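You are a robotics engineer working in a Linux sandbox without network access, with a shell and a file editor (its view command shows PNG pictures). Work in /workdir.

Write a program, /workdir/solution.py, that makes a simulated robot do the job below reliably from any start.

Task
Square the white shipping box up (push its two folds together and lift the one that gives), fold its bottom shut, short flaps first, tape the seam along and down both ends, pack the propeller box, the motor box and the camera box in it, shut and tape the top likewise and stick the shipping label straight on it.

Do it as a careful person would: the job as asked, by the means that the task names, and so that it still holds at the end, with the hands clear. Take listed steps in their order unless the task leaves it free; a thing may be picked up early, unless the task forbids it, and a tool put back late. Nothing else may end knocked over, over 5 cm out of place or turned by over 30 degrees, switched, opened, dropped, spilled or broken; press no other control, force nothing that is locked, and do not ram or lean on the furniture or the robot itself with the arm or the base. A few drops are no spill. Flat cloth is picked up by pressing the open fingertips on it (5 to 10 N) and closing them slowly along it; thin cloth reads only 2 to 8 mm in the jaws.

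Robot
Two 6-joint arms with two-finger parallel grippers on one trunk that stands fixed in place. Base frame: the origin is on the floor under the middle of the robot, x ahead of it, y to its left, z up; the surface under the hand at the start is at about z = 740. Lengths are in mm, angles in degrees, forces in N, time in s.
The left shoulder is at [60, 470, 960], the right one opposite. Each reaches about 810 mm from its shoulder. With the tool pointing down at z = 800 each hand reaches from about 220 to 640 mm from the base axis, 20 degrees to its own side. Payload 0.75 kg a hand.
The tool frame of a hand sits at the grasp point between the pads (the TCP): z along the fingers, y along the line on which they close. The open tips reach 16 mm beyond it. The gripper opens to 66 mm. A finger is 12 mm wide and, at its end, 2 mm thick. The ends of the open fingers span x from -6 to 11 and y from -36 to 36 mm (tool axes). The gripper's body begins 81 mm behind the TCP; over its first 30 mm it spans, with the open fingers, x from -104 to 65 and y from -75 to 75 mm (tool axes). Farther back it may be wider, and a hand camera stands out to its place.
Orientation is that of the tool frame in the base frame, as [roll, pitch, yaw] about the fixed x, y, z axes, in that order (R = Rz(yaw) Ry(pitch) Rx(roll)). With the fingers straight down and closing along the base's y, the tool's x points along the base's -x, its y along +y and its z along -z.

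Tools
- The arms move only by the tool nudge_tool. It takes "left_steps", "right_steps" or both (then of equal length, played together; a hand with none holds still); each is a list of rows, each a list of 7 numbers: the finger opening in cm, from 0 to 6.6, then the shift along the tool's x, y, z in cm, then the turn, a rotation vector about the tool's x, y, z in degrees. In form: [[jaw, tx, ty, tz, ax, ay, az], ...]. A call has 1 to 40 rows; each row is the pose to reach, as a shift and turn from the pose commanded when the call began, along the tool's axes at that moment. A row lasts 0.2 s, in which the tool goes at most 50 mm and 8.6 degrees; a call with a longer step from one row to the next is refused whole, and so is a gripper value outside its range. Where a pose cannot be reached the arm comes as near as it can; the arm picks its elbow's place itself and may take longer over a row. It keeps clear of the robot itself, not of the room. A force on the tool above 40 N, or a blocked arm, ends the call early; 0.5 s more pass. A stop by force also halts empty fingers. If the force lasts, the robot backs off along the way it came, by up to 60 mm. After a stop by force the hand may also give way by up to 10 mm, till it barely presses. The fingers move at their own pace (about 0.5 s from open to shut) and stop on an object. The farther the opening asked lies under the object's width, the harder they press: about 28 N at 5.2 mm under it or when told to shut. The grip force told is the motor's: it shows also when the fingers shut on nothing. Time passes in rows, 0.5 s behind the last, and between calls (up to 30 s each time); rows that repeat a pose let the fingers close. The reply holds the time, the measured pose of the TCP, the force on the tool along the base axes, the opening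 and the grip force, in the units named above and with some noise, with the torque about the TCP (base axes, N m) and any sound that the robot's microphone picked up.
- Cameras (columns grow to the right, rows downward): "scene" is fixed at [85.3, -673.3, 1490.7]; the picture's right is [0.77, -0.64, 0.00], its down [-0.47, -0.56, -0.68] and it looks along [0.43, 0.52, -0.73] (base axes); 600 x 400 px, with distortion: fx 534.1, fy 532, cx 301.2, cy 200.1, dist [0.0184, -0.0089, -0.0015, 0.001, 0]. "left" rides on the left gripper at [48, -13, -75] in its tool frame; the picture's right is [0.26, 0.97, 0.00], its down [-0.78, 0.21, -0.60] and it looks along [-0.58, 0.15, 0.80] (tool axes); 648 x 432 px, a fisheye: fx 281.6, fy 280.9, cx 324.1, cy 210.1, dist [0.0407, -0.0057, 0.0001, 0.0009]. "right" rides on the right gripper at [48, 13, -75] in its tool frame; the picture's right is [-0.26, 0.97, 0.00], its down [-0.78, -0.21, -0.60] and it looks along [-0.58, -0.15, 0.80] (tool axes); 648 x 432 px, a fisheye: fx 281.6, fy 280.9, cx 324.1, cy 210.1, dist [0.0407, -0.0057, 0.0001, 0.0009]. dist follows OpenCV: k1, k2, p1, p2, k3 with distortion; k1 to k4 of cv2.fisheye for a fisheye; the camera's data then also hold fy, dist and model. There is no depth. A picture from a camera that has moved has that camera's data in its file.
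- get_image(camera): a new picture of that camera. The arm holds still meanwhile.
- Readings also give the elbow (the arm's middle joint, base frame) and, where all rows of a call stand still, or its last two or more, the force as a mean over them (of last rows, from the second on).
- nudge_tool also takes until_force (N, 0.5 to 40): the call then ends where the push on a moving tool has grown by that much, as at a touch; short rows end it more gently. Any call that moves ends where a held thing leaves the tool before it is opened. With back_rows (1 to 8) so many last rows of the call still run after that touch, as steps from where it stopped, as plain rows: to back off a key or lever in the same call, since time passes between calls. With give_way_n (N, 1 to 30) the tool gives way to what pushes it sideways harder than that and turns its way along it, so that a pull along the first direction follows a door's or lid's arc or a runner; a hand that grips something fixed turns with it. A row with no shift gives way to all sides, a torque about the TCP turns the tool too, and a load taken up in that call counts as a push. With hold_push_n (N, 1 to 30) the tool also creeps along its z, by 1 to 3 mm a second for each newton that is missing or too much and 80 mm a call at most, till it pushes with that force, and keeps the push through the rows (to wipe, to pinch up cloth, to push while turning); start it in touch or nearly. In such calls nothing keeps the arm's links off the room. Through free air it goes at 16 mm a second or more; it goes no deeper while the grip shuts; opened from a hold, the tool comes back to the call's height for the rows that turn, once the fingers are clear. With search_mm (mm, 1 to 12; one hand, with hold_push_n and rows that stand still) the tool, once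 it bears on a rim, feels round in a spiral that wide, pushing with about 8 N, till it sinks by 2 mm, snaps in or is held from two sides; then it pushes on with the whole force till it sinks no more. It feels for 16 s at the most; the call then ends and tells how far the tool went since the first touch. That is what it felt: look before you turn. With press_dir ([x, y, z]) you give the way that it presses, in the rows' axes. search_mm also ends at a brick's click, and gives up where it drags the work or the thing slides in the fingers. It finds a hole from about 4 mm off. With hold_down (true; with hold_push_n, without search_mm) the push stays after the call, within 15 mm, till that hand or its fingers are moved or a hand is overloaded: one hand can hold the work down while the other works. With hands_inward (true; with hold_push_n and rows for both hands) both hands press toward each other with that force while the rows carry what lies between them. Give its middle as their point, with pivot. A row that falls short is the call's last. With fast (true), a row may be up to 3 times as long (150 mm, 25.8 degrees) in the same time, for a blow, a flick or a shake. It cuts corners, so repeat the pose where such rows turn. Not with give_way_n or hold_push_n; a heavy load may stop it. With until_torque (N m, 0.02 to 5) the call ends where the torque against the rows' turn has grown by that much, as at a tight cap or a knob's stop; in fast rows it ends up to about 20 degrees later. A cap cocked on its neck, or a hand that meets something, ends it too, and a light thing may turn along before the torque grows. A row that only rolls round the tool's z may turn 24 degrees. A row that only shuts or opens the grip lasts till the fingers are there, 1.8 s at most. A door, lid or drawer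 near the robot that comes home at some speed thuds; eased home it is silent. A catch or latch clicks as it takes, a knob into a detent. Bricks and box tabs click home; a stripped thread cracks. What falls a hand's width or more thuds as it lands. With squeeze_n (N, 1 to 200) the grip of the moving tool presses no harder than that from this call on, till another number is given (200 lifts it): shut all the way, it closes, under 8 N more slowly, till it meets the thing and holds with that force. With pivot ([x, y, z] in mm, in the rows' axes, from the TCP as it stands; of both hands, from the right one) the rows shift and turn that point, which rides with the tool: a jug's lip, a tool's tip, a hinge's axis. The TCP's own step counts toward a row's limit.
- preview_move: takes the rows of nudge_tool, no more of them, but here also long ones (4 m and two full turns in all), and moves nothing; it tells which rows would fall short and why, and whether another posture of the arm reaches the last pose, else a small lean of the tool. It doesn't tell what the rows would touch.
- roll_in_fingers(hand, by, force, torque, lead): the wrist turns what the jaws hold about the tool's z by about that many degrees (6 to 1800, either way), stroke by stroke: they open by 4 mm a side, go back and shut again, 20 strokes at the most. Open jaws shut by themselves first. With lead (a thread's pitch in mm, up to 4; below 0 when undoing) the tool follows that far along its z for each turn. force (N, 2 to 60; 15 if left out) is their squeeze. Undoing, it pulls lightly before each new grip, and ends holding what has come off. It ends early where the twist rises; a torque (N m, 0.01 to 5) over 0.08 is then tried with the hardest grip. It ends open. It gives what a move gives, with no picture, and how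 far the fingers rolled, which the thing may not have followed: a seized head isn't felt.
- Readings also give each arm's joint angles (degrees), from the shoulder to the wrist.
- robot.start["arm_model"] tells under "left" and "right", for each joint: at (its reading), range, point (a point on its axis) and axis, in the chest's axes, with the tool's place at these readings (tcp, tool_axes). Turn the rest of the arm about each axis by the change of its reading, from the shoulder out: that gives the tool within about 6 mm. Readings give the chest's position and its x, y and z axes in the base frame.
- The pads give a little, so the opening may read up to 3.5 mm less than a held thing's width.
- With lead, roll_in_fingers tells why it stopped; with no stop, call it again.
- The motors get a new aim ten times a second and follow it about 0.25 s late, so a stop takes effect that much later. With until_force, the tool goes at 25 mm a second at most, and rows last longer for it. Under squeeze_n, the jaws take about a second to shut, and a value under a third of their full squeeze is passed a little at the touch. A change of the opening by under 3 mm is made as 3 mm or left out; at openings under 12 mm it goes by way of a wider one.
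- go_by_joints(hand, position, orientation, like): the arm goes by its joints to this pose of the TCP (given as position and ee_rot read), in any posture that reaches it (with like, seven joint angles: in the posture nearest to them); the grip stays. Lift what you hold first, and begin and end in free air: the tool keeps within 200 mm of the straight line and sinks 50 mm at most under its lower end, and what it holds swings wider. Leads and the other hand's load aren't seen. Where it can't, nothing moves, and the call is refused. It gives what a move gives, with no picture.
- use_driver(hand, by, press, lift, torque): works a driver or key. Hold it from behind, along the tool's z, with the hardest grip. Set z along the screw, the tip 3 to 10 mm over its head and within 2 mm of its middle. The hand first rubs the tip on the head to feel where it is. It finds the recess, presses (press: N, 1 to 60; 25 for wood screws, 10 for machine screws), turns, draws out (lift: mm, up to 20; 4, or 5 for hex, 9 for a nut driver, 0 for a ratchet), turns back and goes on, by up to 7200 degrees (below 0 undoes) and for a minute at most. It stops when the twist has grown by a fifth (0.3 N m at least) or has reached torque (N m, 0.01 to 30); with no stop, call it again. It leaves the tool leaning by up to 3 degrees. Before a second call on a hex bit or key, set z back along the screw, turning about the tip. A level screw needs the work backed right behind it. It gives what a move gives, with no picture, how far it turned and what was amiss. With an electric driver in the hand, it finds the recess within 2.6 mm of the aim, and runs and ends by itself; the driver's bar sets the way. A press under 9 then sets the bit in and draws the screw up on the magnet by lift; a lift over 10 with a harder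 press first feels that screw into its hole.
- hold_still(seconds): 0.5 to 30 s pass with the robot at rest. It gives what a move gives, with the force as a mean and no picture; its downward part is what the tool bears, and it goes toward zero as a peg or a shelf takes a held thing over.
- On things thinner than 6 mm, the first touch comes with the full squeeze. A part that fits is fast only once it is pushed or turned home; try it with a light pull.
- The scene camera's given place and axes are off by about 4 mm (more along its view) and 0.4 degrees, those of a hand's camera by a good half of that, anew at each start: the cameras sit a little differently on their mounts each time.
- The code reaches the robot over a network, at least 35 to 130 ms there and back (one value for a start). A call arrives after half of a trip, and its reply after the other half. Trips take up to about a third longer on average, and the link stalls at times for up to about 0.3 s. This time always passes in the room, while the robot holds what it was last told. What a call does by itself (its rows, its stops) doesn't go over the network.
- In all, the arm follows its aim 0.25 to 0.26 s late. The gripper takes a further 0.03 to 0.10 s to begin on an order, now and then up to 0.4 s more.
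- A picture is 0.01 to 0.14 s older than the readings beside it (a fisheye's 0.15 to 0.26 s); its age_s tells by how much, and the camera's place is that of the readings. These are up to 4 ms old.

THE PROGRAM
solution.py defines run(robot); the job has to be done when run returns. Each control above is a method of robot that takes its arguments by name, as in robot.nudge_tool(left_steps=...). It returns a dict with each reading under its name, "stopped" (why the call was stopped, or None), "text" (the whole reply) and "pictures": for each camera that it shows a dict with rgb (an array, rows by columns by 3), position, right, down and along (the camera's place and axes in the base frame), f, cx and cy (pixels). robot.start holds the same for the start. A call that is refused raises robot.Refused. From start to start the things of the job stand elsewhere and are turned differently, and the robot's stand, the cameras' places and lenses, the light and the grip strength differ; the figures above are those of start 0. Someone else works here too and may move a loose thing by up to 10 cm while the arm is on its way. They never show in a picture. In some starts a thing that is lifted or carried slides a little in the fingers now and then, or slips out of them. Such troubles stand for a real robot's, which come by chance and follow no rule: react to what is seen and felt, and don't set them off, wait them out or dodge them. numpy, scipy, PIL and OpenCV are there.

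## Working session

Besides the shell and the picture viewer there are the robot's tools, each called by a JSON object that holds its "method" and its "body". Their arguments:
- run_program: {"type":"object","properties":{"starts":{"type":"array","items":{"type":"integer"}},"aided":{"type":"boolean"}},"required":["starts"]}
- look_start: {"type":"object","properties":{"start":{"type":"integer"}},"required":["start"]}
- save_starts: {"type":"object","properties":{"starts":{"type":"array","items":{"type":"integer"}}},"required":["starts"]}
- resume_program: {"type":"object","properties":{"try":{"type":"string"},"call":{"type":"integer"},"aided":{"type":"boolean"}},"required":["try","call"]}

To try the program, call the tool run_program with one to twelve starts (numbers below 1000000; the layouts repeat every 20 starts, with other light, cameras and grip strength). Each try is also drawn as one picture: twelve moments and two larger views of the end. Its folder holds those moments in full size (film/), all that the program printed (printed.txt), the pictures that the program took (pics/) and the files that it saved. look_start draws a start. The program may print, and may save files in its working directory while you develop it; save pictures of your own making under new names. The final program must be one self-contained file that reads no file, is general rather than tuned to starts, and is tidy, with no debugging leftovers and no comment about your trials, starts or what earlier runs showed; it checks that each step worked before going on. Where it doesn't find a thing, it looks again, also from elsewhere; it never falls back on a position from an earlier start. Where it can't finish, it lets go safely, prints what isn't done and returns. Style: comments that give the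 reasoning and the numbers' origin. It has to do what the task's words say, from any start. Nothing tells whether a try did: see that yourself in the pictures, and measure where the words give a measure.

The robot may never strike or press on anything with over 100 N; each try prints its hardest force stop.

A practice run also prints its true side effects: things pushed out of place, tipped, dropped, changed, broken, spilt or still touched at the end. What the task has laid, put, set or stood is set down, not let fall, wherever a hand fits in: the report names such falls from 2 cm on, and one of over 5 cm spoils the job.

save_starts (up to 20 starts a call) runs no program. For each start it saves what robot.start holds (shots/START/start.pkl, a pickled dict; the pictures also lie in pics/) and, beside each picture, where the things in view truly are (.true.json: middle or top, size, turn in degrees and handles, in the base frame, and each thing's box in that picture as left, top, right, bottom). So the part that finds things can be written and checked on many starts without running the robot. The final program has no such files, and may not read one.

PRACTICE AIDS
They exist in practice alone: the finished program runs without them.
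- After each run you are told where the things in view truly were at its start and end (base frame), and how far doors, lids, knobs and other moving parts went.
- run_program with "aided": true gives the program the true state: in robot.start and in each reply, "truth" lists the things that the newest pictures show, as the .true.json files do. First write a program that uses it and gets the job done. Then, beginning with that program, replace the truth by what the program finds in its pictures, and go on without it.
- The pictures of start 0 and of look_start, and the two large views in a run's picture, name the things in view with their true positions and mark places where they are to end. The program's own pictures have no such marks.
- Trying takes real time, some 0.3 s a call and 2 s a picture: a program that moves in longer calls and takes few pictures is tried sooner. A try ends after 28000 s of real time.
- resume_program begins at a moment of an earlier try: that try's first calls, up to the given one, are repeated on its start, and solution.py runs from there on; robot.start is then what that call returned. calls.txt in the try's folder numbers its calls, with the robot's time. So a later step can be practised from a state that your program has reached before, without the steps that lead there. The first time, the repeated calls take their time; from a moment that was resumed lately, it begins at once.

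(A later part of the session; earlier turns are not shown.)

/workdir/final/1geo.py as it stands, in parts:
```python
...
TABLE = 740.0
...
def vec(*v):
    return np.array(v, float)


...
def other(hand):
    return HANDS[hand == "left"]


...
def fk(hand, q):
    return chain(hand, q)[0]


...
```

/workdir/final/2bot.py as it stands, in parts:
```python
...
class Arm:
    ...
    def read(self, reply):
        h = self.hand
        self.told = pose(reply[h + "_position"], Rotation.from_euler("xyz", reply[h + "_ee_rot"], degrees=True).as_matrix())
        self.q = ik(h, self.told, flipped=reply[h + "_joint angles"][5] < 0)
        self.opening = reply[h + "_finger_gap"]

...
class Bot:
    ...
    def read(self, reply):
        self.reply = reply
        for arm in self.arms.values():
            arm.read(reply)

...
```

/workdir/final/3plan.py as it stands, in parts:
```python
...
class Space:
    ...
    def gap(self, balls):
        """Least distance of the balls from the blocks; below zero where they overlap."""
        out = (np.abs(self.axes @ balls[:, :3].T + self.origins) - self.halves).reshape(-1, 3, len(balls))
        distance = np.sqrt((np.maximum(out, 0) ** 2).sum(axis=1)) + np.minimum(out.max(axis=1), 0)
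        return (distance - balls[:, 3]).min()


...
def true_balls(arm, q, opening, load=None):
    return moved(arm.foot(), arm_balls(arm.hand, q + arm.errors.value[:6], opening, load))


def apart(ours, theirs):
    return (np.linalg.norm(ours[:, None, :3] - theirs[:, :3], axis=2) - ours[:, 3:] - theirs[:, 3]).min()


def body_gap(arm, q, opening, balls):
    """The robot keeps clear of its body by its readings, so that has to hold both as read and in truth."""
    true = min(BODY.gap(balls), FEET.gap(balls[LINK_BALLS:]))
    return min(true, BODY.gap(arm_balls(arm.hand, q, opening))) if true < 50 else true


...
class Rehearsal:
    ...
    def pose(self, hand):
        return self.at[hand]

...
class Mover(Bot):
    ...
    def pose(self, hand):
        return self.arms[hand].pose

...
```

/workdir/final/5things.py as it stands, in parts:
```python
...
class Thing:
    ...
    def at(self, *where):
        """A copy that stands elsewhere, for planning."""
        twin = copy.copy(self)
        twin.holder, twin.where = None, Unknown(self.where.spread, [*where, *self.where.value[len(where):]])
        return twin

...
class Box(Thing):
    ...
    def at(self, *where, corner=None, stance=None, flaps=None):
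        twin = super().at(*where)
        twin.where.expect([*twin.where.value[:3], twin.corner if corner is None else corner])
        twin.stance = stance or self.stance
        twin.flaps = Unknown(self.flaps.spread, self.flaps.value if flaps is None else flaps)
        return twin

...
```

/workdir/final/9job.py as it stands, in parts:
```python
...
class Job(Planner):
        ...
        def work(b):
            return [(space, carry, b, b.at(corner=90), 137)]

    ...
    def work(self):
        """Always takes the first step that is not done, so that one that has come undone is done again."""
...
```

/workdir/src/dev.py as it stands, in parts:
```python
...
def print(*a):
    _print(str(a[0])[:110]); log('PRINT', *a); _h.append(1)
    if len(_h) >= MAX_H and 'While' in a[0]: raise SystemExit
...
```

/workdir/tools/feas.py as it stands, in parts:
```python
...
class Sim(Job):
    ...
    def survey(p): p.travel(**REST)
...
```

```bash
cd /workdir; cat final/6acts.py
```

```text
# ---------------------------------------------------------------------------------------------------------------
# Actions. Each gives orders to `bot`, the real one or a rehearsal of it. Its last arguments are the ways in which
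# it can be done. Without a target, one that moves the box is rehearsed no farther than its setting out.
# Side +1 is the left hand's, side -1 the right hand's.

# A hand that has nothing to do waits here, high and far out, with its camera toward the work.
REST = {"left": pose([250, 400, 1080], axes_zx(lean(-50, 25), -rz(-50) @ X)),
        "right": pose([270, -470, 1080], axes_zx(lean(50, 25), -rz(50) @ X))}


def both(function, *arguments):
    return {"left": function(1, *arguments), "right": function(-1, *arguments)}


def pick(bot, thing, hand, grasp, skew=0):
    """Takes a thing from the table. `grasp` is the tool's pose in the thing's frame. Jaws set `skew` turn it as they shut."""
    def above(height):
        T = thing.frame() @ grasp
        return {hand: pose(T[:3, 3] + height * Z, rz(skew) @ T[:3, :3])}

    bot.jaws(**{hand: min(OPEN, thing.width + 18 + abs(skew))})
    bot.travel(**{other(hand): REST[other(hand)]})
    bot.arrive(thing, **above(75))
    for height in (45, 0):
        bot.move(**above(height), step=10)
        bot.settle(hand)
    lifted = above(80)
    bot.grip(**{hand: 0})
    bot.hold(hand, thing, grasp)
    bot.move(**lifted, step=12)


def put(bot, thing, hand, grasp, place):
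    """Lays the thing down with its frame at `place`. For the last 8 mm the arm no longer bears its weight."""
    def above(height):
        return {hand: shifted(place @ grasp, height * Z)}

    grasp = bot.hold(hand, thing, grasp)
    bot.travel(**above(70))
    grasp = bot.hold(hand, thing, grasp)
    bot.move(**above(40), step=12)
    bot.settle(hand)
    bot.move(**above(8), step=10)
    bot.release(hand)
    bot.move(**above(0), step=3)
    bot.grip(**{hand: min(OPEN, thing.width + 18)})
    bot.move(**above(70), step=12)


def slide(bot, box, target, left_way, right_way):
    """Slides the flat box over the table between the fingertips. Each way begins with their place along the fold.

    The left hand, which has far to reach, leans with shut fingers; the right one's stand upright and keep the fold down.
    """
    def at_fold(side, ground, out, height):
        if side > 0:
            along, slant, azimuth, spin = left_way
            point = [along, LONG / 2 + 3 + 3 * cos(spin) + out, height + 1.5]
            return ground @ tip_at(point, lean(azimuth, slant), -rz(azimuth + spin) @ X, 3.5 + 5.5 * cos(spin))
        along, slant, facing = right_way
        point = [along, -LONG / 2 - SHORT * cos(box.corner) - out, SHORT * sin(max(box.corner - 4, 0)) + height]
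        return ground @ tip_at(point, lean(90, slant), -facing * Y, 3.5 - 5.5 * facing)

    start, end = box.ground(), (target or box).ground()
    bot.jaws(left=0, right=OPEN)
    bot.arrive(box, **both(at_fold, start, 10, 50))
    bot.move(**both(at_fold, start, 10, 8), step=10)
    bot.settle(*HANDS, tolerance=1.5)
    bot.move(**both(lambda side: [at_fold(side, start, out, -0.5) for out in (10, 0)]), step=3)
    way = [blend(start, end, s) for s in (0, 0, *np.linspace(0, 1, 7))]
    across = way[5][:3, :3] @ unit([left_way[0] - right_way[0], LONG + SHORT, 0])
    bot.move(**both(lambda side: [at_fold(side, ground, 0, -0.5) for ground in way]), step=8, turn=2,
             push=both(lambda side: -6 * side * across - Z))
    for ground in way[4::2]:
        bot.sweep(moved(ground @ inv(start), box.balls()))
    bot.move(**both(lambda side: [at_fold(side, end, 8, height) for height in (2, 20)]), step=5)
    bot.move(**both(at_fold, end, 10, 60))


def open_up(bot, box):
    """Pushes the folds together and lifts the right one, which gives, along its arc till the box is square.

    A push above or below a fold's crease keeps the box shut. So each fingertip, 11 mm wide, is pressed on the table and
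    leans till its leading corner is at the crease, 3 and 7 mm up. As the left wall rises, the left hand leans out of its way.
    """
    ground = box.ground()

    def left(corner, out=0, height=-1):
        slant = np.interp(corner, [20, 80], [17, 52])
        return ground @ tip_at([0, LONG / 2 + 11 * cos(slant) + 3 * sin(corner) + out, height], lean(-90, slant), Y, 9)

    def right(corner, out=0, height=-1):
        radius, slant = np.interp(corner, [0, 30, 60], [SHORT, SHORT - 2, SHORT - 10]), np.interp(corner, [10, 40], [37, 28])
        y = -LONG / 2 - radius * cos(corner) - CARD * sin(corner) - out
        return ground @ tip_at([0, y, height + 11 * sin(slant) + radius * sin(corner)], lean(90, slant), -Y, -2)

    def swing(first, last, **how):
        corners = np.linspace(first, last, int((last - first) / 4) + 2)
        bot.move(left=[left(corner) for corner in corners], right=[right(corner) for corner in corners], **how)

    def pushing(force, *down):
        return both(lambda side: -force * side * ground[:3, 1] - down[side < 0] * Z)

    bot.jaws(left=OPEN, right=OPEN)
    bot.arrive(box, left=left(0, 13, 45), right=right(0, 13, 45))
    bot.move(left=left(0, 12, 6), right=right(0, 12, 6), step=10)
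    bot.settle(*HANDS, tolerance=1.5)
    bot.move(left=[left(0, 9), left(0)], right=[right(0, 9), right(0)], step=3, push=pushing(0, 5, 3))
    bot.move(left=[left(0)] * 3, right=[right(0)] * 3, push=pushing(21, 5, 3))
    swing(0, 10, push=pushing(21, 5, 0))
    swing(10, 26, push=pushing(12, 3, 0))
    swing(26, 92, wait=10)
    for corner in (10, 50, 92):
        bot.sweep(box.at(corner=corner).balls())
    bot.move(right=[right(corner) for corner in range(88, 20, -4)] + [right(24, 25), right(24, 25, 60)])
    bot.move(left=left(92, 10, 60), step=12)


def stand_up(bot, box, target, facing):
    """Scoops up the upper bottom flap, pinches it, and turns the box bottom up in the air; dragged, it would fall flat."""
    rise, half = CARD + SHORT * sin(box.corner), LONG_HINGE + FLAP
    far_edge = box.ground() @ pose([half, -SHORT / 2 * cos(box.corner), 0])

    def at_flap(edge, tipped, slant, opening):
        """The lower pad, 28 mm from its end, is at the flap's edge while the box is tipped about `edge`."""
        R = axes_zx(lean(0, slant), -facing * Y)
        return edge @ pose(ry(tipped) @ [-2 * half, 0, rise + 2 * (opening == 0)] - R @ [3.5, facing * opening / 2, -12], R)

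    scoop = at_flap(far_edge, 0, 45, OPEN)
    bot.jaws(right=OPEN)
    bot.travel(left=REST["left"])
    bot.arrive(box, right=shifted(scoop, far_edge[:3, :3] @ [-38, 0, 20]))
    bot.settle("right", tolerance=2)
    bot.move(right=[shifted(scoop, far_edge[:3, :3] @ [-10, 0, 0])] + [at_flap(far_edge, a, 45 + a / 3, OPEN) for a in range(0, 26, 3)], step=6)
    bot.jaws(right=0)
    bot.move(right=at_flap(far_edge, 32, 58, 0), wait=3)
    end = target.ground() @ pose([-CARD - SHORT / 2 * sin(box.corner), 0, 0]) if target else far_edge
    way = [(shifted(blend(far_edge, end, s), 25 * Z), 32 + 58 * s) for s in np.linspace(0, bool(target), 8)]
    bot.move(right=[at_flap(edge, a, 90 - a, 0) for edge, a in way], step=10)
    for edge, a in way[::2]:
        bot.sweep(moved(edge @ pose(R=ry(a)) @ inv(far_edge), box.balls()))
    if target:
        down = shifted(at_flap(end, 90, 0, 0), -Z)
        bot.move(right=down, step=5)
        bot.grip(right=40)
        bot.move(right=shifted(down, 60 * Z))


def carry(bot, box, target, bend, slants):
    """Carries the box by its upright short flaps. By turning them it bends the corners to `bend` on the way, if given."""
    def at_flap(side, rim, corner, lift):
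        R = rz(corner - 90)
        return rim @ pose(side * (LONG / 2 * Y + R @ (CARD / 2 * Y)) + (45 + lift) * Z, R @ axes_zx(lean(0, slants[side < 0]), -X))

    start, end = box.rim(), (target or box).rim()
    way = [(blend(start, end, s), box.corner) for s in np.linspace(0, 1, 7)]
    if bend:
        way += [(end, corner) for corner in (*np.linspace(box.corner, bend, 14), *[bend] * 4, *np.linspace(bend, target.corner, 8))]
    bot.jaws(left=40, right=40)
    bot.arrive(box, **both(at_flap, *way[0], 56))
    bot.settle(*HANDS, tolerance=2)
    bot.move(**both(at_flap, *way[0], 0), step=12)
    bot.grip(left=0, right=0)
    bot.move(**both(at_flap, *way[0], 12), step=6)
    bot.move(**both(lambda side: [at_flap(side, rim, corner, 12) for rim, corner in way]), step=20)
    for rim, corner in way[3::3]:
        bot.sweep(box.at(*rim[:2, 3], heading(rim[:, 0]), corner).balls())
    bot.move(**both(at_flap, *way[-1], -1), step=4)
    bot.grip(left=36, right=36)
    bot.move(**both(at_flap, *way[-1], 56), step=15)


def crease(bot, box, opening, slants):
    """Folds the short flaps in and pinches each against its wall. Bent that far, they spring back to about level."""
    rim = box.rim()

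    def astride(side, inward, height):
        """The inner fingertip's place, from the flap's hinge, while the jaws are open."""
        point = [20, side * (LONG / 2 - inward + OPEN / 2), SHORT_HINGE - LONG_HINGE + height]
        return rim @ tip_at(point, lean(0, slants[side < 0]), -X)

    def arc(side):
        return [astride(side, 52 * sin(a) - np.interp(a, [0, 60, 90], [20, 8, 6]), 52 * cos(a) + CARD * sin(a)) for a in np.arange(0, 91, 7.5)]

    inward = (OPEN + opening) / 2 - CARD
    bot.jaws(left=OPEN, right=OPEN)
    bot.arrive(box, **both(astride, -32, 90))
    bot.settle(*HANDS, tolerance=2)
    bot.move(**both(astride, -32, 55))
    bot.move(**both(arc))
    bot.move(**both(astride, inward, -38), step=8)
    bot.grip(left=opening, right=opening)
    bot.move(**both(astride, inward, -38), wait=4)
    bot.grip(left=OPEN, right=OPEN)
    bot.move(**both(astride, inward, 90), step=15)


def fold(bot, box, swings):
    """Folds both long flaps down at once, so that the pushes cancel. They spring back half way."""
    rim = box.rim()

    def on_flap(side, a, out=0):
        off = np.interp(a, [-35, 0, 60, 90], [11, 8, 6, CARD]) + out
        point = [side * (SHORT / 2 - 60 * sin(a) + off * cos(a)), 0, 60 * cos(a) + off * sin(a)]
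        azimuth = 90 + 90 * side + swings[side < 0]
        return rim @ tip_at(point, lean(azimuth, np.interp(a, [-35, 0, 90], [52, 42, 52])), -rz(azimuth) @ X, 0)

    def against(side, a):
        return rim[:3, :3] @ vec(-side * cos(a), 0, -sin(a)) * np.interp(a, [-30, 0, 30, 90], [0, 4, 7, 9])

    first = min(0, *box.flaps.value[2:])
    bot.jaws(left=0, right=0)
    bot.arrive(box, **both(on_flap, first, 24))
    bot.settle(*HANDS, tolerance=2)
    bot.move(**both(on_flap, first, 3))
    for last in (20, 55, 86):
        bot.move(**both(lambda side: [on_flap(side, a) for a in np.linspace(first, last, 7)]), push=both(against, last), wait=3)
        first = last
    bot.move(**both(lambda side: [on_flap(side, a) for a in range(80, 19, -10)] + [on_flap(side, 20, 20)]))


# The jaws hold the handle next to the roll, near the gun's centre of weight. To reach both ends of the box they have
# to lean toward its head; the plain grasp serves only to move the gun about.
GUN_GRASP, PLAIN_GUN_GRASP = pose([-44, -17, 4], axes_zx(lean(0, 35), X)), pose([-40, -17, 4], axes_zx(-Z, -X))


def tape(bot, box, gun, steepest, swing):
    """Rolls the tape up one end, along the seam and down the other end, while the left hand keeps the flaps shut.

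    Tape sticks where the roller presses with some 6 N. The gun is always drawn, never pushed, or it would jam.
    """
    rim = box.rim()

    def roller(y, z, pitch):
        """At pitch 0 the handle points up; with more it leans the way that the gun goes."""
        return rim @ pose([0, y, z], np.column_stack([-Z, -Y, -X]) @ rz(pitch)) @ pose(-gun.tip) @ grasp

    def roller_at():
        return apply(inv(rim) @ bot.pose("right") @ inv(grasp), gun.tip)

    def roll(rows):
        for y, z, pitch, push_y, push_z, step in rows:
            bot.move(right=roller(y, z, pitch), push={"right": rim[:3, :3] @ [0, push_y, push_z]}, step=step, turn=3, wait=int(push_y == 7))

    def on_seam(height):
        return rim @ tip_at([0, 85, height], lean(-90, 38), Y, -2)

    def beside_seam(height):
        return rim @ tip_at([62, 10, height], lean(180 + swing, 48), rz(swing) @ X, -2)

    def checked_grasp():
        held = bot.hold("right", gun, GUN_GRASP)
        if (np.array(gap(held, GUN_GRASP)) > [10, 7]).any():
            raise Hindered("the tape gun has slid in the fingers")
        return held

    grasp = checked_grasp()
    bot.jaws(left=62)
    bot.arrive(box, left=on_seam(85))
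    bot.move(left=on_seam(62))
    bot.settle("left")
    bot.move(left=on_seam(25), step=8, push={"left": -14 * Z})
    bot.jaws(left=40)
    bot.move(left=on_seam(CARD), step=5, push={"left": -20 * Z})
    bot.travel(right=roller(-150, -42, -10))
    grasp = bot.hold("right", gun, grasp)
    bot.move(right=roller(-150, -42, -10))
    bot.settle("right")
    # The roller's axis (y, z), the gun's pitch, the push (y, z) and the length of a row. The end walls are at 113.5.
    roll([(-133, -42, -10, 0, 0, 5), (-121, -42, -10, 7, 0, 4), (-120, 0, -5, 7, 3, 5), (-120, 16, 8, 5, 0, 4),
          (-110, 16, 15, 2, -2, 4), (-105, 12, 17, 3, -7, 4), (-62, 12, 20, 3, -7, 5)])
    # The tape now holds the flaps, and the left hand clears the seam. It goes on holding the box down.
    bot.move(left=on_seam(30), step=8)
    bot.jaws(left=30)
    bot.move(left=beside_seam(40))
    bot.move(left=beside_seam(CARD), step=8, push={"left": -20 * Z})
    # The gun rocks in the jaws by 4 degrees either way. So the roller rides 5 mm higher on the lid than is read, and
    # once it has dropped over the far edge, which is felt for, it hangs 10 mm lower and farther out.
    roll([(85, 11, 25, 3, -8, 6), (104, 8, steepest, 2, -8, 6)])
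    level = roller_at()[2]
    for y in range(108, 144, 4):
        roll([(y, 8, steepest, 0, -8, 2)])
        if roller_at()[2] < level - 5:
            break
    roll([(130, -1, steepest, 0, 0, 3), (121, -2, steepest, -7, 0, 3), (115, -48, steepest, -8, -3, 3)])
    # Drawn away from the box, the tape tightens over the blade and is cut.
    roll([(132, -48, steepest, 0, 0, 5), (130, -20, steepest, 0, 0, 3), (134, 30, 45, 0, 0, 5), (134, 110, 25, 0, 0, 8)])
    bot.move(left=beside_seam(40), step=12)


def clasp(frame, half, roll, tilt, swing, slant, out=0):
    """Both hands on opposite walls. The left one's open fingers roll the box, the right one's shut fingers are its pivot."""
    left = tip_at([half + out + 5.5 * abs(sin(tilt)), 0, 0], [-cos(tilt), 0, -sin(tilt)], [-sin(tilt), 0, cos(tilt)])
    return {"left": frame @ pose(R=rx(roll)) @ left, "right": frame @ tip_at([-half - out - 3, 0, 0], lean(swing, slant), -Z)}


def squeezed(bot, clasps, force, **how):
    """Moves through the clasps while the hands press toward each other."""
    across = unit(apply(clasps[-1]["left"], [3.5, 0, 16]) - apply(clasps[-1]["right"], [3.5, 0, 16]))
    bot.move(**{h: [poses[h] for poses in clasps] for h in HANDS}, push=both(lambda side: -side * force * across), **how)


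def take_between(bot, box, *hold):
    bot.jaws(left=OPEN, right=0)
    bot.arrive(box, **clasp(*hold, 25))
    bot.settle(*HANDS)
    bot.move(**clasp(*hold), step=5)
    squeezed(bot, [clasp(*hold)] * 3, 15)


def set_down(bot, frame, *hold):
    lowered = clasp(shifted(frame, -3 * Z), *hold)
    squeezed(bot, [lowered], 15, step=4)
    squeezed(bot, [lowered] * 3, 0)
    bot.move(**clasp(frame, *hold, 25), step=6)


# Here the box turns clear of the table and of the robot's plate, and both arms reach it with level hands.
TURNING_PLACE = pose([315, 15, 995], rz(48))


def flip(bot, box, target, tilt, swing):
    """Turns the box over between the hands, which hold the long walls 86 mm from the shut bottom."""
    half, start = SHORT / 2 + CARD, box.rim() @ pose(-82 * Z)

    def way(frame, roll, tilt, shares):
        """From the table straight up, then over to the turning place."""
        frames = [shifted(blend(frame, TURNING_PLACE, s * s), (s - s * s) * (TURNING_PLACE - frame)[2, 3] * Z) for s in shares]
        for T in frames[::2]:
            bot.sweep(moved(T @ pose(R=rx(roll)) @ inv(start), box.balls()))
        return [clasp(T, half, roll, tilt * (1 - s * s), swing + (-30 - swing) * s, 45 + 15 * s) for T, s in zip(frames, shares)]

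    take_between(bot, box, start, half, 0, tilt, swing, 45)
    squeezed(bot, way(start, 0, tilt, np.linspace(0.1, 1, 7)), 15, step=10, turn=4)
    if target:
        end = target.ground() @ pose(86 * Z)
        squeezed(bot, [clasp(TURNING_PLACE, half, -roll, 0, -30, 60) for roll in range(6, 181, 6)], 15)
        squeezed(bot, way(end, -180, -35, np.linspace(1, 0.12, 7)), 15, step=15, turn=4)
        set_down(bot, end, half, -180, -35, swing, 45)


def shove(bot, box, target, turn, tilt, swing):
    """Carries the box between the hands, by its long walls or (turn 90) by its ends, once its flaps give no hold."""
    # Flared flaps would be in the way of hands at the long walls.
    turn = 90 if box.flaps.value.min() < -10 else turn
    start, end = (b.rim() @ pose(-28 * Z, rz(turn)) for b in (box, target or box))
    hold = (LONG / 2 if turn else SHORT / 2) + CARD, 0, tilt, swing, 45
    take_between(bot, box, start, *hold)
    way = [shifted(blend(start, end, s), 9 * Z) for s in np.linspace(0, 1, 7)]
    squeezed(bot, [clasp(way[0], *hold)], 15, step=5)
    squeezed(bot, [clasp(T, *hold) for T in way], 15, step=15)
    for T in way[2::2]:
        bot.sweep(moved(T @ inv(start), box.balls()))
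    set_down(bot, end, *hold)


def flare(bot, box, slants):
    """Bends the long top flaps outward, where they stay at some 30 degrees: between upright ones no hand fits in."""
    rim = box.rim()

    def astride(side, x, height):
        return rim @ tip_at([side * (x + OPEN / 2), 0, height + 2], lean(-90 * side, slants[side < 0]), side * Y)

    def swing(first, last, force):
        angles = np.linspace(first, last, 6)
        bot.move(**both(lambda side: [astride(side, SHORT / 2 + 55 * sin(a), 55 * cos(a)) for a in angles]),
                 push=both(lambda side: rim[:3, :3] @ vec(side * cos(last), 0, -sin(last)) * force), wait=2)

    bot.jaws(left=OPEN, right=OPEN)
    bot.arrive(box, **both(astride, 60, 98))
    bot.settle(*HANDS, tolerance=2)
    bot.move(**both(astride, 60, 55), step=12)
    bot.move(**both(astride, 72, 55), step=6)
    swing(0, 34, 8)
    swing(34, 68, 8)
    bot.sweep(box.at(flaps=[0, 0, -70, -70]).balls())
    swing(68, 15, 0)
    bot.move(**both(astride, 85, 98))


def ware_grasp(ware, turn, slant=22, off=None):
    """From above, across the ware's width; as given, it is the grasp for packing."""
    point = [ware.slot[4] if off is None else off, 0, ware.size[2] / 2 - 3]
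    return pose(R=rz(turn)) @ pose(point, axes_zx(lean(0, slant), -X))


def stow(bot, box, ware):
    """Sets the ware in the left hand down in its slot."""
    x, y, turn, roll, _ = ware.slot

    def above(height):
        # High up the left arm does not reach the far end, so the ware goes there as it sinks.
        place = [x, np.interp(height, [120, 180], [y, 24]), 2 * CARD + ware.size[2] / 2 + height]
        return box.ground() @ pose(place, rx(-roll) @ rz(turn - 90 * round(heading(grasp[:, 2]) / 90))) @ grasp

    grasp = bot.hold("left", ware, ware_grasp(ware, 0))
    bot.arrive(box, left=above(180))
    grasp = bot.hold("left", ware, grasp)
    bot.move(left=[above(180), above(120), above(100)], step=12)
    bot.settle("left")
    bot.move(left=above(3 + ware.width / 2 * sin(roll)), step=8)
    bot.release("left")
    bot.grip(left=ware.width + 10)
    bot.move(left=[above(120), above(180)], step=15)


def label_grasp(skew, bend):
    """The fingertips are 14 mm in from the free end. They point `skew` off the label's length and `bend` down against it."""
    R = ry(bend) @ rz(skew) @ axes_zx(X, -Y)
    return pose(vec(-43, -0.3 * skew, 0) - R @ [3.5, 0, 16], R)


def peel(bot, label, skew):
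    """Pinches the label's free end and peels it off upward. It then hangs 15 degrees below the fingers' line."""
    def at_label(back, *shift):
        return label.frame() @ shifted(label_grasp(skew, 18), shift) @ pose(-back * Z)

    bot.jaws(left=24)
    bot.travel(right=REST["right"])
    bot.arrive(label, left=at_label(35, 0, 0, 0))
    for back in (25, 0):
        bot.move(left=at_label(back, 0, 0, 0), step=5)
        bot.settle("left")
    bot.grip(left=0)
    bot.move(left=[at_label(0, x, 0, z) for x, z in ((0, 12), (3, 30), (10, 55), (20, 85), (20, 130))], step=4)
    bot.hold("left", label, label_grasp(skew, -15))


LABEL_X = 32.0    # on the lid's half at +x; its edge stays 8 mm from the lid's


def stick(bot, box, label, skew, swing):
    """Sets the label's far end on the lid and lowers the rest about it; the right hand holds it down and rubs it on."""
    lid = box.rim() @ pose([LABEL_X, 0, 5.5], rz(-90))

    def lowered(angle, dip, back=0, up=0):
        """The label's line slopes by `angle` down to its far end, the fingers' line by `dip`."""
        root = pose(vec(57 - 100 * cos(angle) - back, 0, 100 * sin(angle) + up), ry(dip + 15))
        return lid @ root @ pose([43, 0, 0]) @ grasp

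    def pressing(x, height):
        return lid @ tip_at([x, 0, height], lean(180 + swing, 25), rz(swing) @ X)

    def press(x):
        bot.move(right=pressing(x, 15), step=10)
        bot.move(right=pressing(x, -1), step=4, push={"right": -8 * Z})

    grasp = bot.hold("left", label, label_grasp(skew, -15))
    bot.jaws(right=50)
    bot.arrive(box, left=lowered(36, 20, up=40), right=pressing(95, 50))
    for angle in (36, 30, 22, 14, 7, 2):
        bot.move(left=lowered(angle, np.interp(angle, [2, 36], [31, 20])), step=4)
        bot.settle("left")
    bot.release("left")
    press(20)
    bot.jaws(left=12)
    bot.move(left=[lowered(2, 31, 3, 3.5)] * 4 + [lowered(2, 31, 52, 4.5)], step=3)
    bot.move(left=lowered(2, 31, 77, 57))
    for last, x in zip((20, 48, -10, -30), (48, -10, -30, -50)):
        bot.move(right=pressing(last, 15), step=6)
        press(x)
    bot.move(right=[pressing(-50, 15), pressing(0, 70)], step=10)
```

```bash
cd /workdir; cat final/3plan.py; cat tools/fa.sh; cat v/f_23.txt | tail -30
```

```text
# ---------------------------------------------------------------------------------------------------------------
# Keeping clear. Things are blocks, the arms and what they hold are balls (x, y, z, radius).


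def block(centre, size, R=None):
    return pose(centre, R), np.asarray(size, float) / 2


def moved(T, balls):
    return np.column_stack([apply(T, balls[:, :3]), balls[:, 3]])


def fill(blocks):
    """Balls that fill the blocks."""
    balls = []
    for T, half in blocks:
        r = half.min()
        spots = [np.linspace(r - h, h - r, int(np.ceil((h - r) / max(r, 19))) + 1) for h in half]
        balls += [[*apply(T, p), 1.15 * r] for p in itertools.product(*spots)]
    return np.array(balls)


class Space:
    def __init__(self, blocks):
        back = np.array([inv(T)[:3] for T, _ in blocks])
        self.axes, self.origins = back[:, :, :3].reshape(-1, 3), back[:, :, 3].reshape(-1, 1)
        self.halves = np.array([half for _, half in blocks]).reshape(-1, 1)

    def gap(self, balls):
        """Least distance of the balls from the blocks; below zero where they overlap."""
        out = (np.abs(self.axes @ balls[:, :3].T + self.origins) - self.halves).reshape(-1, 3, len(balls))
        distance = np.sqrt((np.maximum(out, 0) ** 2).sum(axis=1)) + np.minimum(out.max(axis=1), 0)
        return (distance - balls[:, 3]).min()


# The robot's plate, which overhangs the table, and the mast on it; and the feet of the arms.
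BODY = Space([block([-115, 0, 783], [600, 1400, 100]), block([-260, 0, 1300], [150, 200, 1000])])
FEET = Space([block(SHOULDER[h] - 50 * Z, [150, 150, 200]) for h in HANDS])
# In tool axes: the jaws' rail, their motor, the camera, the counterweight on the other side, the wrist; one finger.
HAND_BALLS = np.array([(0, y, -89, 24) for y in range(-56, 57, 28)] + [
    (-13, 0, -122, 35), (55, 13, -82, 18), (55, -13, -82, 18), (-50, 0, -120, 25), (-97, -22, -118, 30),
    (-97, 22, -118, 30), (-5, 0, -165, 38), (0, 0, -205, 38)], float)
FINGER_BALLS = np.array([(3, 2, 11, 5), (2, 5, -2, 9), (1, 9, -22, 16), (0, 13, -48, 25)], float)
LINK_RADIUS, LINK_BALLS, REACH = 36.0, 11, 603.0


def arm_balls(hand, q, opening, load=None):
    """Balls on upper arm and forearm, then on the hand's body, then on the fingers and on the load (in tool axes)."""
    T, points, _ = chain(hand, q)
    along = np.linspace(0, 1, 7)[:, None]
    links = np.vstack([points[1] + along[2:] * (points[2] - points[1]), points[2] + along[1:] * (points[3] - points[2])])
    finger = FINGER_BALLS + [0, opening / 2, 0, 0]
    local = np.vstack([HAND_BALLS, finger, finger * [1, -1, 1, 1]] + ([] if load is None else [load]))
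    return np.vstack([np.column_stack([links, np.full(LINK_BALLS, LINK_RADIUS)]), moved(T, local)])


def true_balls(arm, q, opening, load=None):
    return moved(arm.foot(), arm_balls(arm.hand, q + arm.errors.value[:6], opening, load))


def apart(ours, theirs):
    return (np.linalg.norm(ours[:, None, :3] - theirs[:, :3], axis=2) - ours[:, 3:] - theirs[:, 3]).min()


def body_gap(arm, q, opening, balls):
    """The robot keeps clear of its body by its readings, so that has to hold both as read and in truth."""
    true = min(BODY.gap(balls), FEET.gap(balls[LINK_BALLS:]))
    return min(true, BODY.gap(arm_balls(arm.hand, q, opening))) if true < 50 else true


class Cramped(Exception):
    """A rehearsed action has too little room."""


class Rehearsal:
    """Takes the same orders as the real bot but moves nothing: it finds the least room (mm) that an action would have."""

    def __init__(self, arms, space, need):
        self.arms, self.space, self.need, self.room = arms, space, need, np.inf
        self.jaw, self.load = {h: OPEN for h in HANDS}, {h: None for h in HANDS}
        self.at, self.q, self.balls, self.swept = {}, {}, {}, []

    def limit(self, room):
        self.room = min(self.room, room)
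        if self.room <= self.need:
            raise Cramped

    def travel(self, **poses):
        for h, T in poses.items():
            arm = self.arms[h]
            q = arm.joints_at(T)
            stretch = REACH - np.linalg.norm(T[:3, 3] - HAND * T[:3, 2] - SHOULDER[h])
            # A degree of a joint's range counts as 3 mm; the elbow's lower end is taken care of by the stretch.
            # A nearly straight wrist is to be avoided, but it still works.
            self.limit(min(stretch, 3 * (Q_MAX - q).min(), 3 * np.delete(q - Q_MIN, [2, 4]).min(), np.interp(q[4], [0, 8, 108], [-7, 0, 300])))
            balls = true_balls(arm, q, self.jaw[h], self.load[h])
            body = balls[:LINK_BALLS + len(HAND_BALLS)]
            # The balls stand out beyond the parts by some 5 mm, and fingers and load may well touch the table.
            self.limit(5 + min(self.space.gap(balls), body_gap(arm, q, self.jaw[h], balls), (body[:, 2] - body[:, 3]).min() - TABLE + 10))
            self.at[h], self.q[h], self.balls[h] = T, q, balls
            self.swept.append(balls)
        if len(self.balls) == 2:
            self.limit(10 + apart(*self.balls.values()))

    def arrive(self, thing, **poses):
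        self.travel(**poses)

    def pose(self, hand):
        return self.at[hand]

    def move(self, step=None, turn=None, push=None, wait=None, **poses):
        paths = as_lists(poses)
        if self.at.keys() >= paths.keys():
            paths = subdivide(self.at, paths, 50, 25)
        count = len(next(iter(paths.values())))
        for k in range(count):
            now, before = {h: path[k] for h, path in paths.items()}, dict(self.q)
            if k == count - 1 or any(h not in self.at or max(np.array(gap(self.at[h], T)) / [25, 15]) > 1 for h, T in now.items()):
                self.travel(**now)
                # A wrist that whirls round passes its singularity or the end of its range.
                self.limit(min(90 - np.abs(self.q[h] - before.get(h, self.q[h])).max() for h in now))

    def jaws(self, **openings):
        self.jaw.update(openings)

    grip = jaws

    def hold(self, hand, thing, grasp):
        grasp = inv(thing.in_hand) if thing.holder else grasp
        self.load[hand] = moved(inv(grasp), thing.own_balls)
        return grasp

    def release(self, hand):
        self.load[hand] = None

    def sweep(self, balls):
        """Takes in the room that the moving box needs. Flat, it passes under the robot's plate."""
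        self.limit(min(self.space.gap(balls), BODY.gap(np.vstack([balls[balls[:, 2] > TABLE + 25], [500, 0, 0, 0]]))))
        self.swept.append(balls + [0, 0, 0, 8])

    def settle(self, *hands, tolerance=None):
        pass


class Mover(Bot):
    """Adds free travel that keeps clear of the things, of the robot's body and of the other arm."""

    def __init__(self, robot):
        super().__init__(robot)
        self.things, self.fixed = [], []
        self.chance = np.random.default_rng(0)

    def space(self, without=(), also=()):
        things = [thing for thing in self.things if thing not in without and not thing.holder]
        return Space(self.fixed + [b for thing in [*things, *also] for b in thing.blocks()])

    def pose(self, hand):
        return self.arms[hand].pose

    def load(self, hand):
        held = self.arms[hand].held
        return moved(held.in_hand, held.own_balls) if held else None

    def balls(self, hand):
        arm = self.arms[hand]
        return true_balls(arm, arm.q, arm.opening, self.load(hand))

    def release(self, hand):
        self.arms[hand].held.set_free()

    def sweep(self, balls):
        """Only a rehearsal needs to know."""

    def rehearse(self, space, need, action, *arguments):
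        """Rehearses an action, and breaks off where it has no more room than `need`."""
        rehearsal = Rehearsal(self.arms, space, need)
        try:
            action(rehearsal, *arguments)
        except Cramped:
            pass
        return rehearsal

    def route(self, hand, goal, margin=22.0):
        """Waypoints in joint space. Near its ends a route need be no clearer than the ends are."""
        arm, space, load = self.arms[hand], self.space(), self.load(hand)
        start, opening, theirs = arm.q, arm.opening, self.balls(other(hand))
        weights = vec(1, 1, 0.8, 0.35, 0.4, 0.25)

        def length(dq):
            return np.abs(dq * weights).sum(axis=-1)

        def gaps(q):
            balls = true_balls(arm, q, opening, load)
            return vec(space.gap(balls), (balls[:, 2] - balls[:, 3]).min() - TABLE, body_gap(arm, q, opening, balls), apart(balls, theirs) - 12)

        ends = [(q, gaps(q) - 1.5) for q in (start, goal)]

        def free(a, b):
            n = int(length(b - a) / 2) + 1
            for k in sorted(range(1, n + 1), key=lambda k: k * 0.618 % 1):
                q = a + (b - a) * k / n
                if (gaps(q) < np.minimum(margin, np.min([there + 1.2 * length(q - end) for end, there in ends], axis=0))).any():
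                    return False
            return True

        if free(start, goal):
            return [start, goal]
        # Two trees grow toward each other from both ends (RRT-Connect); then the path is cut short.
        low = np.maximum(np.minimum(start, goal) - vec(30, 45, 45, 40, 40, 25), Q_MIN)
        high = np.minimum(np.maximum(start, goal) + vec(30, 15, 45, 40, 40, 25), Q_MAX)
        trees = [[[start]], [[goal]]]
        for count in range(3000):
            grow, meet = trees[count % 2], trees[1 - count % 2]
            sample = self.chance.uniform(low, high)
            near = grow[length(np.array([branch[-1] for branch in grow]) - sample).argmin()]
            new = near[-1] + min(1, self.chance.uniform(3, 40) / length(near[-1] - sample)) * (sample - near[-1])
            if not free(near[-1], new):
                continue
            grow.append(near + [new])
            mate = meet[length(np.array([branch[-1] for branch in meet]) - new).argmin()]
            if free(new, mate[-1]):
                path = (grow[-1] + mate[::-1])[::-1 if count % 2 else 1]
                for _ in range(30):
                    i, j = sorted(self.chance.choice(len(path) - 1, 2, replace=False))
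                    a, b = (path[k] + self.chance.uniform() * (path[k + 1] - path[k]) for k in (i, j))
                    if free(a, b):
                        path = path[:i + 1] + [a, b] + path[j + 1:]
                return path
        raise Hindered(f"no free way for the {hand} arm")

    def travel(self, **poses):
        """Takes the hands to these poses, first the one that the other would not stand in the way of.

        Jaws that are to close do so beforehand, those that are to open afterwards.
        """
        openings = {h: self.arms[h].jaw for h in poses}
        self.grip(**{h: min(opening, self.arms[h].jaw_sent) for h, opening in openings.items()})
        goals = {h: self.arms[h].joints_at(T) for h, T in poses.items()}
        order = sorted(poses, key=lambda h: -apart(true_balls(self.arms[h], goals[h], OPEN, self.load(h)), self.balls(other(h))))
        for h in order:
            arm, path = self.arms[h], self.route(h, goals[h])
            fine = [a + (b - a) * s for a, b in zip(path, path[1:]) for s in np.linspace(0, 1, int(2 * np.abs(b - a).max()) + 2)[1:]]
            step, turn = (25, 5) if arm.held else (40, 7.5)
            rows = [arm.q]
            for q, after in zip(fine, fine[1:]):
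                far, turned = gap(fk(h, rows[-1]), fk(h, after))
                if far > step or turned > turn or np.abs(after - rows[-1]).max() > 9:
                    rows.append(q)
            arm.trim = np.zeros(6)
            self.follow({h: rows[1:] + [goals[h]]})
        self.grip(**openings)
#!/bin/bash
# fa.sh layouts... : offline planning on two CPUs; details in v/f_N.txt
cd /workdir; export OMP_NUM_THREADS=1 OPENBLAS_NUM_THREADS=1
printf '%s\n' "$@" | xargs -P2 -I{} sh -c 'V=1 timeout ${T:-400} python3 tools/feas.py {} > v/f_{}.txt 2>&1'
for k in "$@"; do grep -h "^[0-9]* [0-9]*s \|While\|Error" v/f_$k.txt | sed -E 's/ \.//g' | cut -c1-220; done
   park propeller box True [361.  82. -74.] [410. 340.   0.] 0s
   () [258. 277. -62.] pick room 13
   13 left body [258. 277. 771.] 27 [218. 256. 819.]
   14 left body read [258. 277. 771.] 27 [219. 249. 819.]
   park camera box True [258. 277. -62.] [250. 320.   0.] 0s
   () [ 374. -200.   12.    3.] open_up room 14
   14 left q5 [349. -76. 756.] [-59.  50.  85. -93.  13. 112.]
   16 left things [349. -75. 756.] 15 [389.   5. 811.]
   park motor box True [231. 116. -82.] [330. 260.  -0.] 0s
   (1,) [ 374. -200.   12.   35.] [333. -87.  10.  45.] stand_up room 14
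   14 right body [ 257. -283.  864.] 27 [ 192. -296.  866.]
   17 right body read [ 285. -277.  844.] 15 [ 192. -293.  869.]
While trying to stand the box bottom up: no free way for the right arm.
23 12s . . . . park:p . . park:c slide:25 . . . park:m .
```

```bash
cd /workdir; cat tools/feas.py; cat final/7look.py
```

```text
import sys,pickle,time,glob,os
for f in sorted(glob.glob('/workdir/final/[1-9]*.py')): exec(compile(open(f).read(),f,'exec'))
np.set_printoptions(suppress=True,linewidth=200,precision=0)
L=pickle.load(open('/workdir/v/layouts.pkl','rb'))
class R0: start=pickle.load(open('/workdir/shots/10/start.pkl','rb'))
exec(open('/workdir/tools/why.py').read())
VERB=os.environ.get('V')
share=lambda shots,points,colour,outward=None: 0 if outward is None else 1
class Sim(Job):
    """ideal robot, no vision"""
    def __init__(p,k):
        super().__init__(R0);p.k=k;l=L[k];p.log=[]
        p.things=p.wares+[p.box,p.gun,p.label,p.feeder,p.leaflet]
        for t in p.things: t.where.expect(l['label' if t is p.feeder else t.name])
        for h in HANDS: p.arms[h].errors.expect(l['err'][h]);p.arms[h].goal=p.arms[h].pose
        p.mat=l['mat'];p.fixed=[block([500, y, TABLE], [1000, 1000, 80]) for y in (p.mat[:, 0, 1].min() - 570, p.mat[:, 0, 1].max() + 570)]
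    def take_over(p,*h): pass
    def survey(p): p.travel(**REST)
    def follow(p,rows,push=None,wait=1):
        for h,R in rows.items(): a=p.arms[h];a.q=R[-1];a.goal=a.pose;a.opening=max(a.jaw,a.held.width if a.held else 0)
    def settle(p,*a,**k): pass
    def grip(p,**o):
        p.jaws(**o)
        for h in o: p.arms[h].opening=p.arms[h].jaw_sent=o[h]
    def shoot(p,c): pass
    def look(p,thing,*g):
        if g: thing.become(g[0])
        p.views([thing.frame()[:3,3]]*2)
    def arrive(p,thing,**poses): p.travel(**poses)
    def hold(p,hand,thing,grasp):
        if not thing.holder: thing.taken_by(p.arms[hand],inv(grasp));p.arms[hand].opening=thing.width
        return inv(thing.in_hand)
    def park(p,ware,swept,box):
        a=ware.where.value.copy();t=time.time();r=super().park(ware,swept,box)
        if r or time.time()-t>0.3:
            p.log.append(('park:' if r else 'NOPARK:')+ware.name[0])
            if VERB: print('   park',ware.name,r,a,ware.where.value,'%.0fs'%(time.time()-t))
        return r
    def do(p,action,thing,*args,touching=()):
        b=p.best(-200,p.space([thing,*touching]),action,thing,*args)
        p.log.append('%s:%.0f'%(action.__name__[:5],min(b.room,99)) if b.room<FAIR or action in (slide,shove,carry) else '.')
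        if VERB and (b.room<AMPLE or VERB=='2'): print('  ',b.way,thing.where.value,*[a.where.value for a in args if isinstance(a,Box)],end=' ');why(p,p.space([thing,*touching]),action,thing,*args,*b.way,top=2)
        super().do(action,thing,*args,touching=touching)
    def note_if_packed(p,ware,shots): ware.packed=True;p.things.remove(ware);return True
    def note_if_taped(p): p.taped.add(p.box.stance)
    def recover(p): raise GiveUp('hindered')
if __name__=='__main__':
    for k in [int(a) for a in sys.argv[1:]] or L:
        p=Sim(k);t=time.time()
        try: p.survey();p.gun_home=p.gun.at();p.work()
        except GiveUp: pass
        print(k,'%.0fs'%(time.time()-t),' '.join(p.log),flush=True)


# ---------------------------------------------------------------------------------------------------------------
# Looking

# Joint angles from which the hand cameras see the whole mat. They are spread over the postures that the job needs,
# so that each joint's zero error shows, and they keep 100 mm above the table.
SURVEY = {
    "left": [(-16, 21, 112, -89, 81, -38), (-21, 12, 104, -67, 60, -105), (-54, 38, 56, -2, 91, -95), (-67, 38, 65, 17, 87, 7),
             (-39, 43, 50, -41, 91, 40), (-84, 55, 46, 63, 96, 125), (-90, 25, 86, 65, 40, 146), (-91, 8, 116, 69, 64, 90),
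             (-54, -6, 131, -18, 19, 87)],
    "right": [(-24, -22, 135, 34, 90, -54), (-23, -17, 144, 62, 49, 104), (-5, 16, 114, 60, 84, 70), (60, 48, 41, 5, 80, 136),
              (61, 10, 109, -10, 34, 12), (68, -26, 152, -66, 36, -10), (45, 34, 74, -9, 111, -49), (70, 50, 52, -45, 113, -135),
              (97, 22, 104, -67, 78, -118)]}
OVERVIEW = {"left": [pose([300, 300, 1040], ry(200)), pose([370, 130, 1050], ry(180))],
            "right": [pose([360, -500, 1040], ry(195)), pose([370, -200, 1060], ry(180))]}
# Until they are found: where things may lie on the table, and where the leaflet may stand at the nearest.
UNSEEN_THINGS = [block([500, 0, 780], [700, 1600, 100]), block([547, -150, 871], [10, 1260, 282], ry(20)), block([800, -150, 870], [410, 1260, 280])]
# A thing counts as seen if the pictures have edges along this share of its outline; chance gives less than half of it.
SEEN = 0.4


class Looker(Mover):
    """Adds the cameras, and with them the knowledge of where the things are."""

    def __init__(self, robot):
        super().__init__(robot)
        self.mounts = {h: inv(arm.told) @ told_pose(robot.start["pictures"][h]) for h, arm in self.arms.items()}
        # How far each camera sits off its given place.
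        self.seats = {"scene": Unknown([4, 4, 6, 0.4, 0.4, 0.4]), **{h: Unknown([2, 2, 3.5, 0.25, 0.25, 0.25]) for h in HANDS}}
        self.wares = [Ware("propeller box", (140, 44, 30), YELLOW, (0, -40, 180, 10, 38)),
                      Ware("motor box", (52, 52, 40), RED, (41, 24, 0, 3, 0)),
                      Ware("camera box", (70, 48, 34), BLUE, (-32, 24, 180, 3, 8))]
        self.box, self.gun, self.label = Box(), Gun("tape gun"), Label("label")
        self.feeder, self.leaflet = Feeder("label feeder"), Leaflet("leaflet")
        self.mat = None

    def shoot(self, camera):
        picture = self.robot.get_image(camera=camera)["pictures"][camera]
        T, seat, arm = told_pose(picture), self.seats[camera], self.arms.get(camera)
        if arm:
            q = arm.q = ik(camera, T @ inv(self.mounts[camera]))
        # The other arm cannot hide what a hand holds from that hand's camera.
        balls = np.vstack([true_balls(a, a.q, a.opening) for a in ([arm] if arm and arm.held else self.arms.values())])
        if arm:
            return Shot(picture, lambda: arm.pose_at(q) @ self.mounts[camera] @ nudged(seat.value), [arm.errors, seat], balls)
        return Shot(picture, lambda: T @ nudged(seat.value), [seat], balls)

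    def others(self, thing):
        return [t for t in self.things if t is not thing]

    def tour(self):
        """Pictures of the whole mat, from all those survey postures that are free."""
        shots = []
        self.travel(**REST)
        for h in HANDS:
            for T in OVERVIEW[h] + [fk(h, q) for q in SURVEY[h]]:
                if not self.things or self.rehearse(self.space(), 20, lambda bot: bot.travel(**{h: T})).room > 20:
                    self.travel(**{h: T})
                    shots.append(self.shoot(h))
            self.travel(**{h: REST[h]})
        return shots + [self.shoot("scene")]

    def survey(self):
        """Finds all things, and from them the errors of the arms and the cameras."""
        self.fixed, shots = UNSEEN_THINGS, []
        errors = [arm.errors for arm in self.arms.values()] + list(self.seats.values())
        things = [*self.wares, self.box, self.gun, self.label]
        for _ in range(2):
            shots += self.tour()
            rough_fit(shots, self.wares, errors)
            for thing in [*things, self.leaflet]:
                seek(shots, thing)
            fit(shots, things, [self.leaflet], errors)
            missing = [thing.name for thing in things if thing.met < SEEN]
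            if not missing:
                break
        else:
            raise GiveUp("cannot find the " + ", ".join(missing))
        fit(shots, [self.leaflet], things, reaches=WIDE)
        self.feeder.where.expect(self.label.where.value)
        self.things = [*things, self.feeder, self.leaflet]
        cells = np.stack(np.meshgrid(np.arange(100, 900, 10), np.arange(-800, 520, 10), TABLE), axis=3)[:, :, 0]
        kinds = np.array([shot.kind_at(shot.pixels(cells.reshape(-1, 3)).reshape(*cells.shape[:2], 2)) for shot in shots])
        green = (kinds == MAT).sum(axis=0) > 1 + 0.5 * (kinds != UNSEEN).sum(axis=0)
        green = cv2.morphologyEx(green.astype(np.uint8), cv2.MORPH_OPEN, np.ones((4, 4), np.uint8))
        self.mat = cv2.convexHull(cells[green > 0][:, :2].astype(np.float32))
        # Other work, all of it low, lies a hand's width beyond both ends of the mat.
        self.fixed = [block([500, y, TABLE], [1000, 1000, 80]) for y in (self.mat[:, 0, 1].min() - 570, self.mat[:, 0, 1].max() + 570)]

    def inside_mat(self, points):
        """How far inside the mat's edge the outermost point is. The mat ends where the table does."""
        return min(cv2.pointPolygonTest(self.mat, (float(p[0]), float(p[1])), True) for p in points)

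    def viewpoint(self, hand, target, azimuth):
        """A free pose from which the hand's camera looks past the fingers at the target, about toward `azimuth`."""
        space = self.space()
        for elevation, distance, swing, up in itertools.product((48, 60, 75), (430, 370, 310), (0, -20, 20, -45, 45), (1, -1)):
            sight = lean(azimuth + swing, 90 - elevation)
            T = pose(target - distance * sight, axes_zx(sight, np.cross(up * Z, sight)) @ rx(-7)) @ inv(self.mounts[hand])
            if self.rehearse(space, 25, lambda bot: bot.travel(**{hand: T})).room > 25:
                return T
        return REST[hand]

    def views(self, targets, azimuths=(-60, 105)):
        """Pictures from all cameras; each hand looks at its target."""
        self.jaws(**{h: OPEN for h, arm in self.arms.items() if not arm.held})
        self.travel(**{h: self.viewpoint(h, *aim) for h, *aim in zip(HANDS, targets, azimuths)})
        return [self.shoot(camera) for camera in self.seats]

    def look(self, thing, *guesses):
        """Looks at a thing from both sides and takes the state that fits best. Gives the pictures.

        The guesses are copies of the thing. If none fits, they are sought all over the mat, at last from many more places.
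        """
        guesses = guesses or [thing.at()]
        thing.become(guesses[0])
        shots = self.views([thing.frame()[:3, 3]] * 2)
        for effort in range(3):
            shots += self.tour() if effort == 2 else []
            for guess in guesses:
                if effort:
                    seek(shots, guess)
                fit(shots, [guess], self.others(thing), reaches=WIDE)
            met = [guess for guess in guesses if guess.met > SEEN]
            if met:
                thing.become(max(met, key=lambda guess: self.evidence(shots, guess, self.others(thing)) + 10 * (guess is guesses[0])))
                return shots
        raise GiveUp(f"cannot find the {thing.name}")

    def evidence(self, shots, guess, others):
        """Sight lines through the guess count against it where they show the mat, and for it where only it could hide the mat."""
        count = 200 * guess.met
        for shot in shots:
            eye, kind, through = shot.frames()[0][:3, 3], shot.kind[2::4, 2::4].ravel(), shot.covered_by([guess])
            hiding = shot.sight[through & ~shot.covered_by(others) & (kind != MAT) & (kind != UNSEEN) & (shot.sight[:, 2] < 0)]
            count += sum(self.inside_mat([eye + line * (TABLE - eye[2]) / line[2]]) > 0 for line in hiding) - np.sum(through & (kind == MAT))
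        return count

    def arrive(self, thing, **poses):
        """Travels up to a thing and checks that it is still there. A small thing's place is measured anew from close by."""
        self.travel(**poses)
        shots = [self.shoot(camera) for camera in (*poses, "scene")]
        guess = thing.at()
        fit(shots if thing is self.box else shots[:1], [guess], self.others(thing))
        far, turned = gap(guess.frame(), thing.frame())
        if thing is self.box:
            # Either sign alone misleads: the hands hide much of the outline, and card in the shade looks as green as the mat.
            if (guess.met < 0.25 or far > 8 or turned > 4) and share(shots, thing.inner_points(), MAT) > 0.04:
                raise Hindered("the shipping box has been moved")
        elif guess.met < SEEN or far > 15:
            raise Hindered(f"the {thing.name} has been moved")
        else:
            thing.become(guess)

    def hold(self, hand, thing, grasp):
        """Checks that the hand holds the thing, and gives the grasp as the hand's camera shows it."""
        arm = self.arms[hand]
        if arm.opening < thing.width - 8:
            raise Hindered(f"the {thing.name} is not in the fingers")
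        if not thing.holder:
            thing.taken_by(arm, inv(grasp))
        shot = self.shoot(hand)
        for droop in (0, -12, 12, -24, 24):
            thing.slip.expect([0, 0, 0, 0, droop, 0])
            fit([shot], [thing], reaches=WIDE)
            if thing.met > 0.5:
                break
        thing.taken_by(arm, nudged(thing.slip.value * (thing.met > 0.5)) @ thing.in_hand)
        return inv(thing.in_hand)
```

```bash
cd /workdir; cat > /tmp/r23.py <<'EOF'
import sys,os
sys.argv=['x']
exec(open('/workdir/tools/feas.py').read().split("if __name__")[0])
class S2(Sim):
    def route(p,hand,goal,margin=22.0):
        t=time.time()
        try: return super().route(hand,goal,margin)
        except Hindered:
            arm,space,load=p.arms[hand],p.space(),p.load(hand)
            for q in (arm.q,goal):
                balls=true_balls(arm,q,arm.opening,load)
                print('q',q,fk(hand,q)[:3,3],vec(space.gap(balls), (balls[:, 2] - balls[:, 3]).min() - TABLE, body_gap(arm, q, arm.opening, balls), apart(balls, p.balls(other(hand))) - 12),arm.opening)
            print(p.arms[other(hand)].pose[:3,3],time.time()-t)
            for m in (14,8,4):
                t=time.time()
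                try: r=super().route(hand,goal,m);print(m,'ok',len(r),time.time()-t);break
                except Hindered: print(m,'no',time.time()-t)
            raise
p=S2(23)
try: p.survey();p.gun_home=p.gun.at();p.work()
except GiveUp: pass
EOF
python3 /tmp/r23.py
```

```text
q [-20. -36. 121.  19.  87. -72.] [ 267. -474. 1075.] [234. 276. 115. 712.] 66.0
q [ 70.  -6. 156. -92.  38.  43.] [ 265. -271.  871.] [ 18.  87.   9. 541.] 66.0
[ 250.  400. 1080.] 4.817490816116333
14 ok 8 0.1627492904663086
While trying to stand the box bottom up: no free way for the right arm.
```

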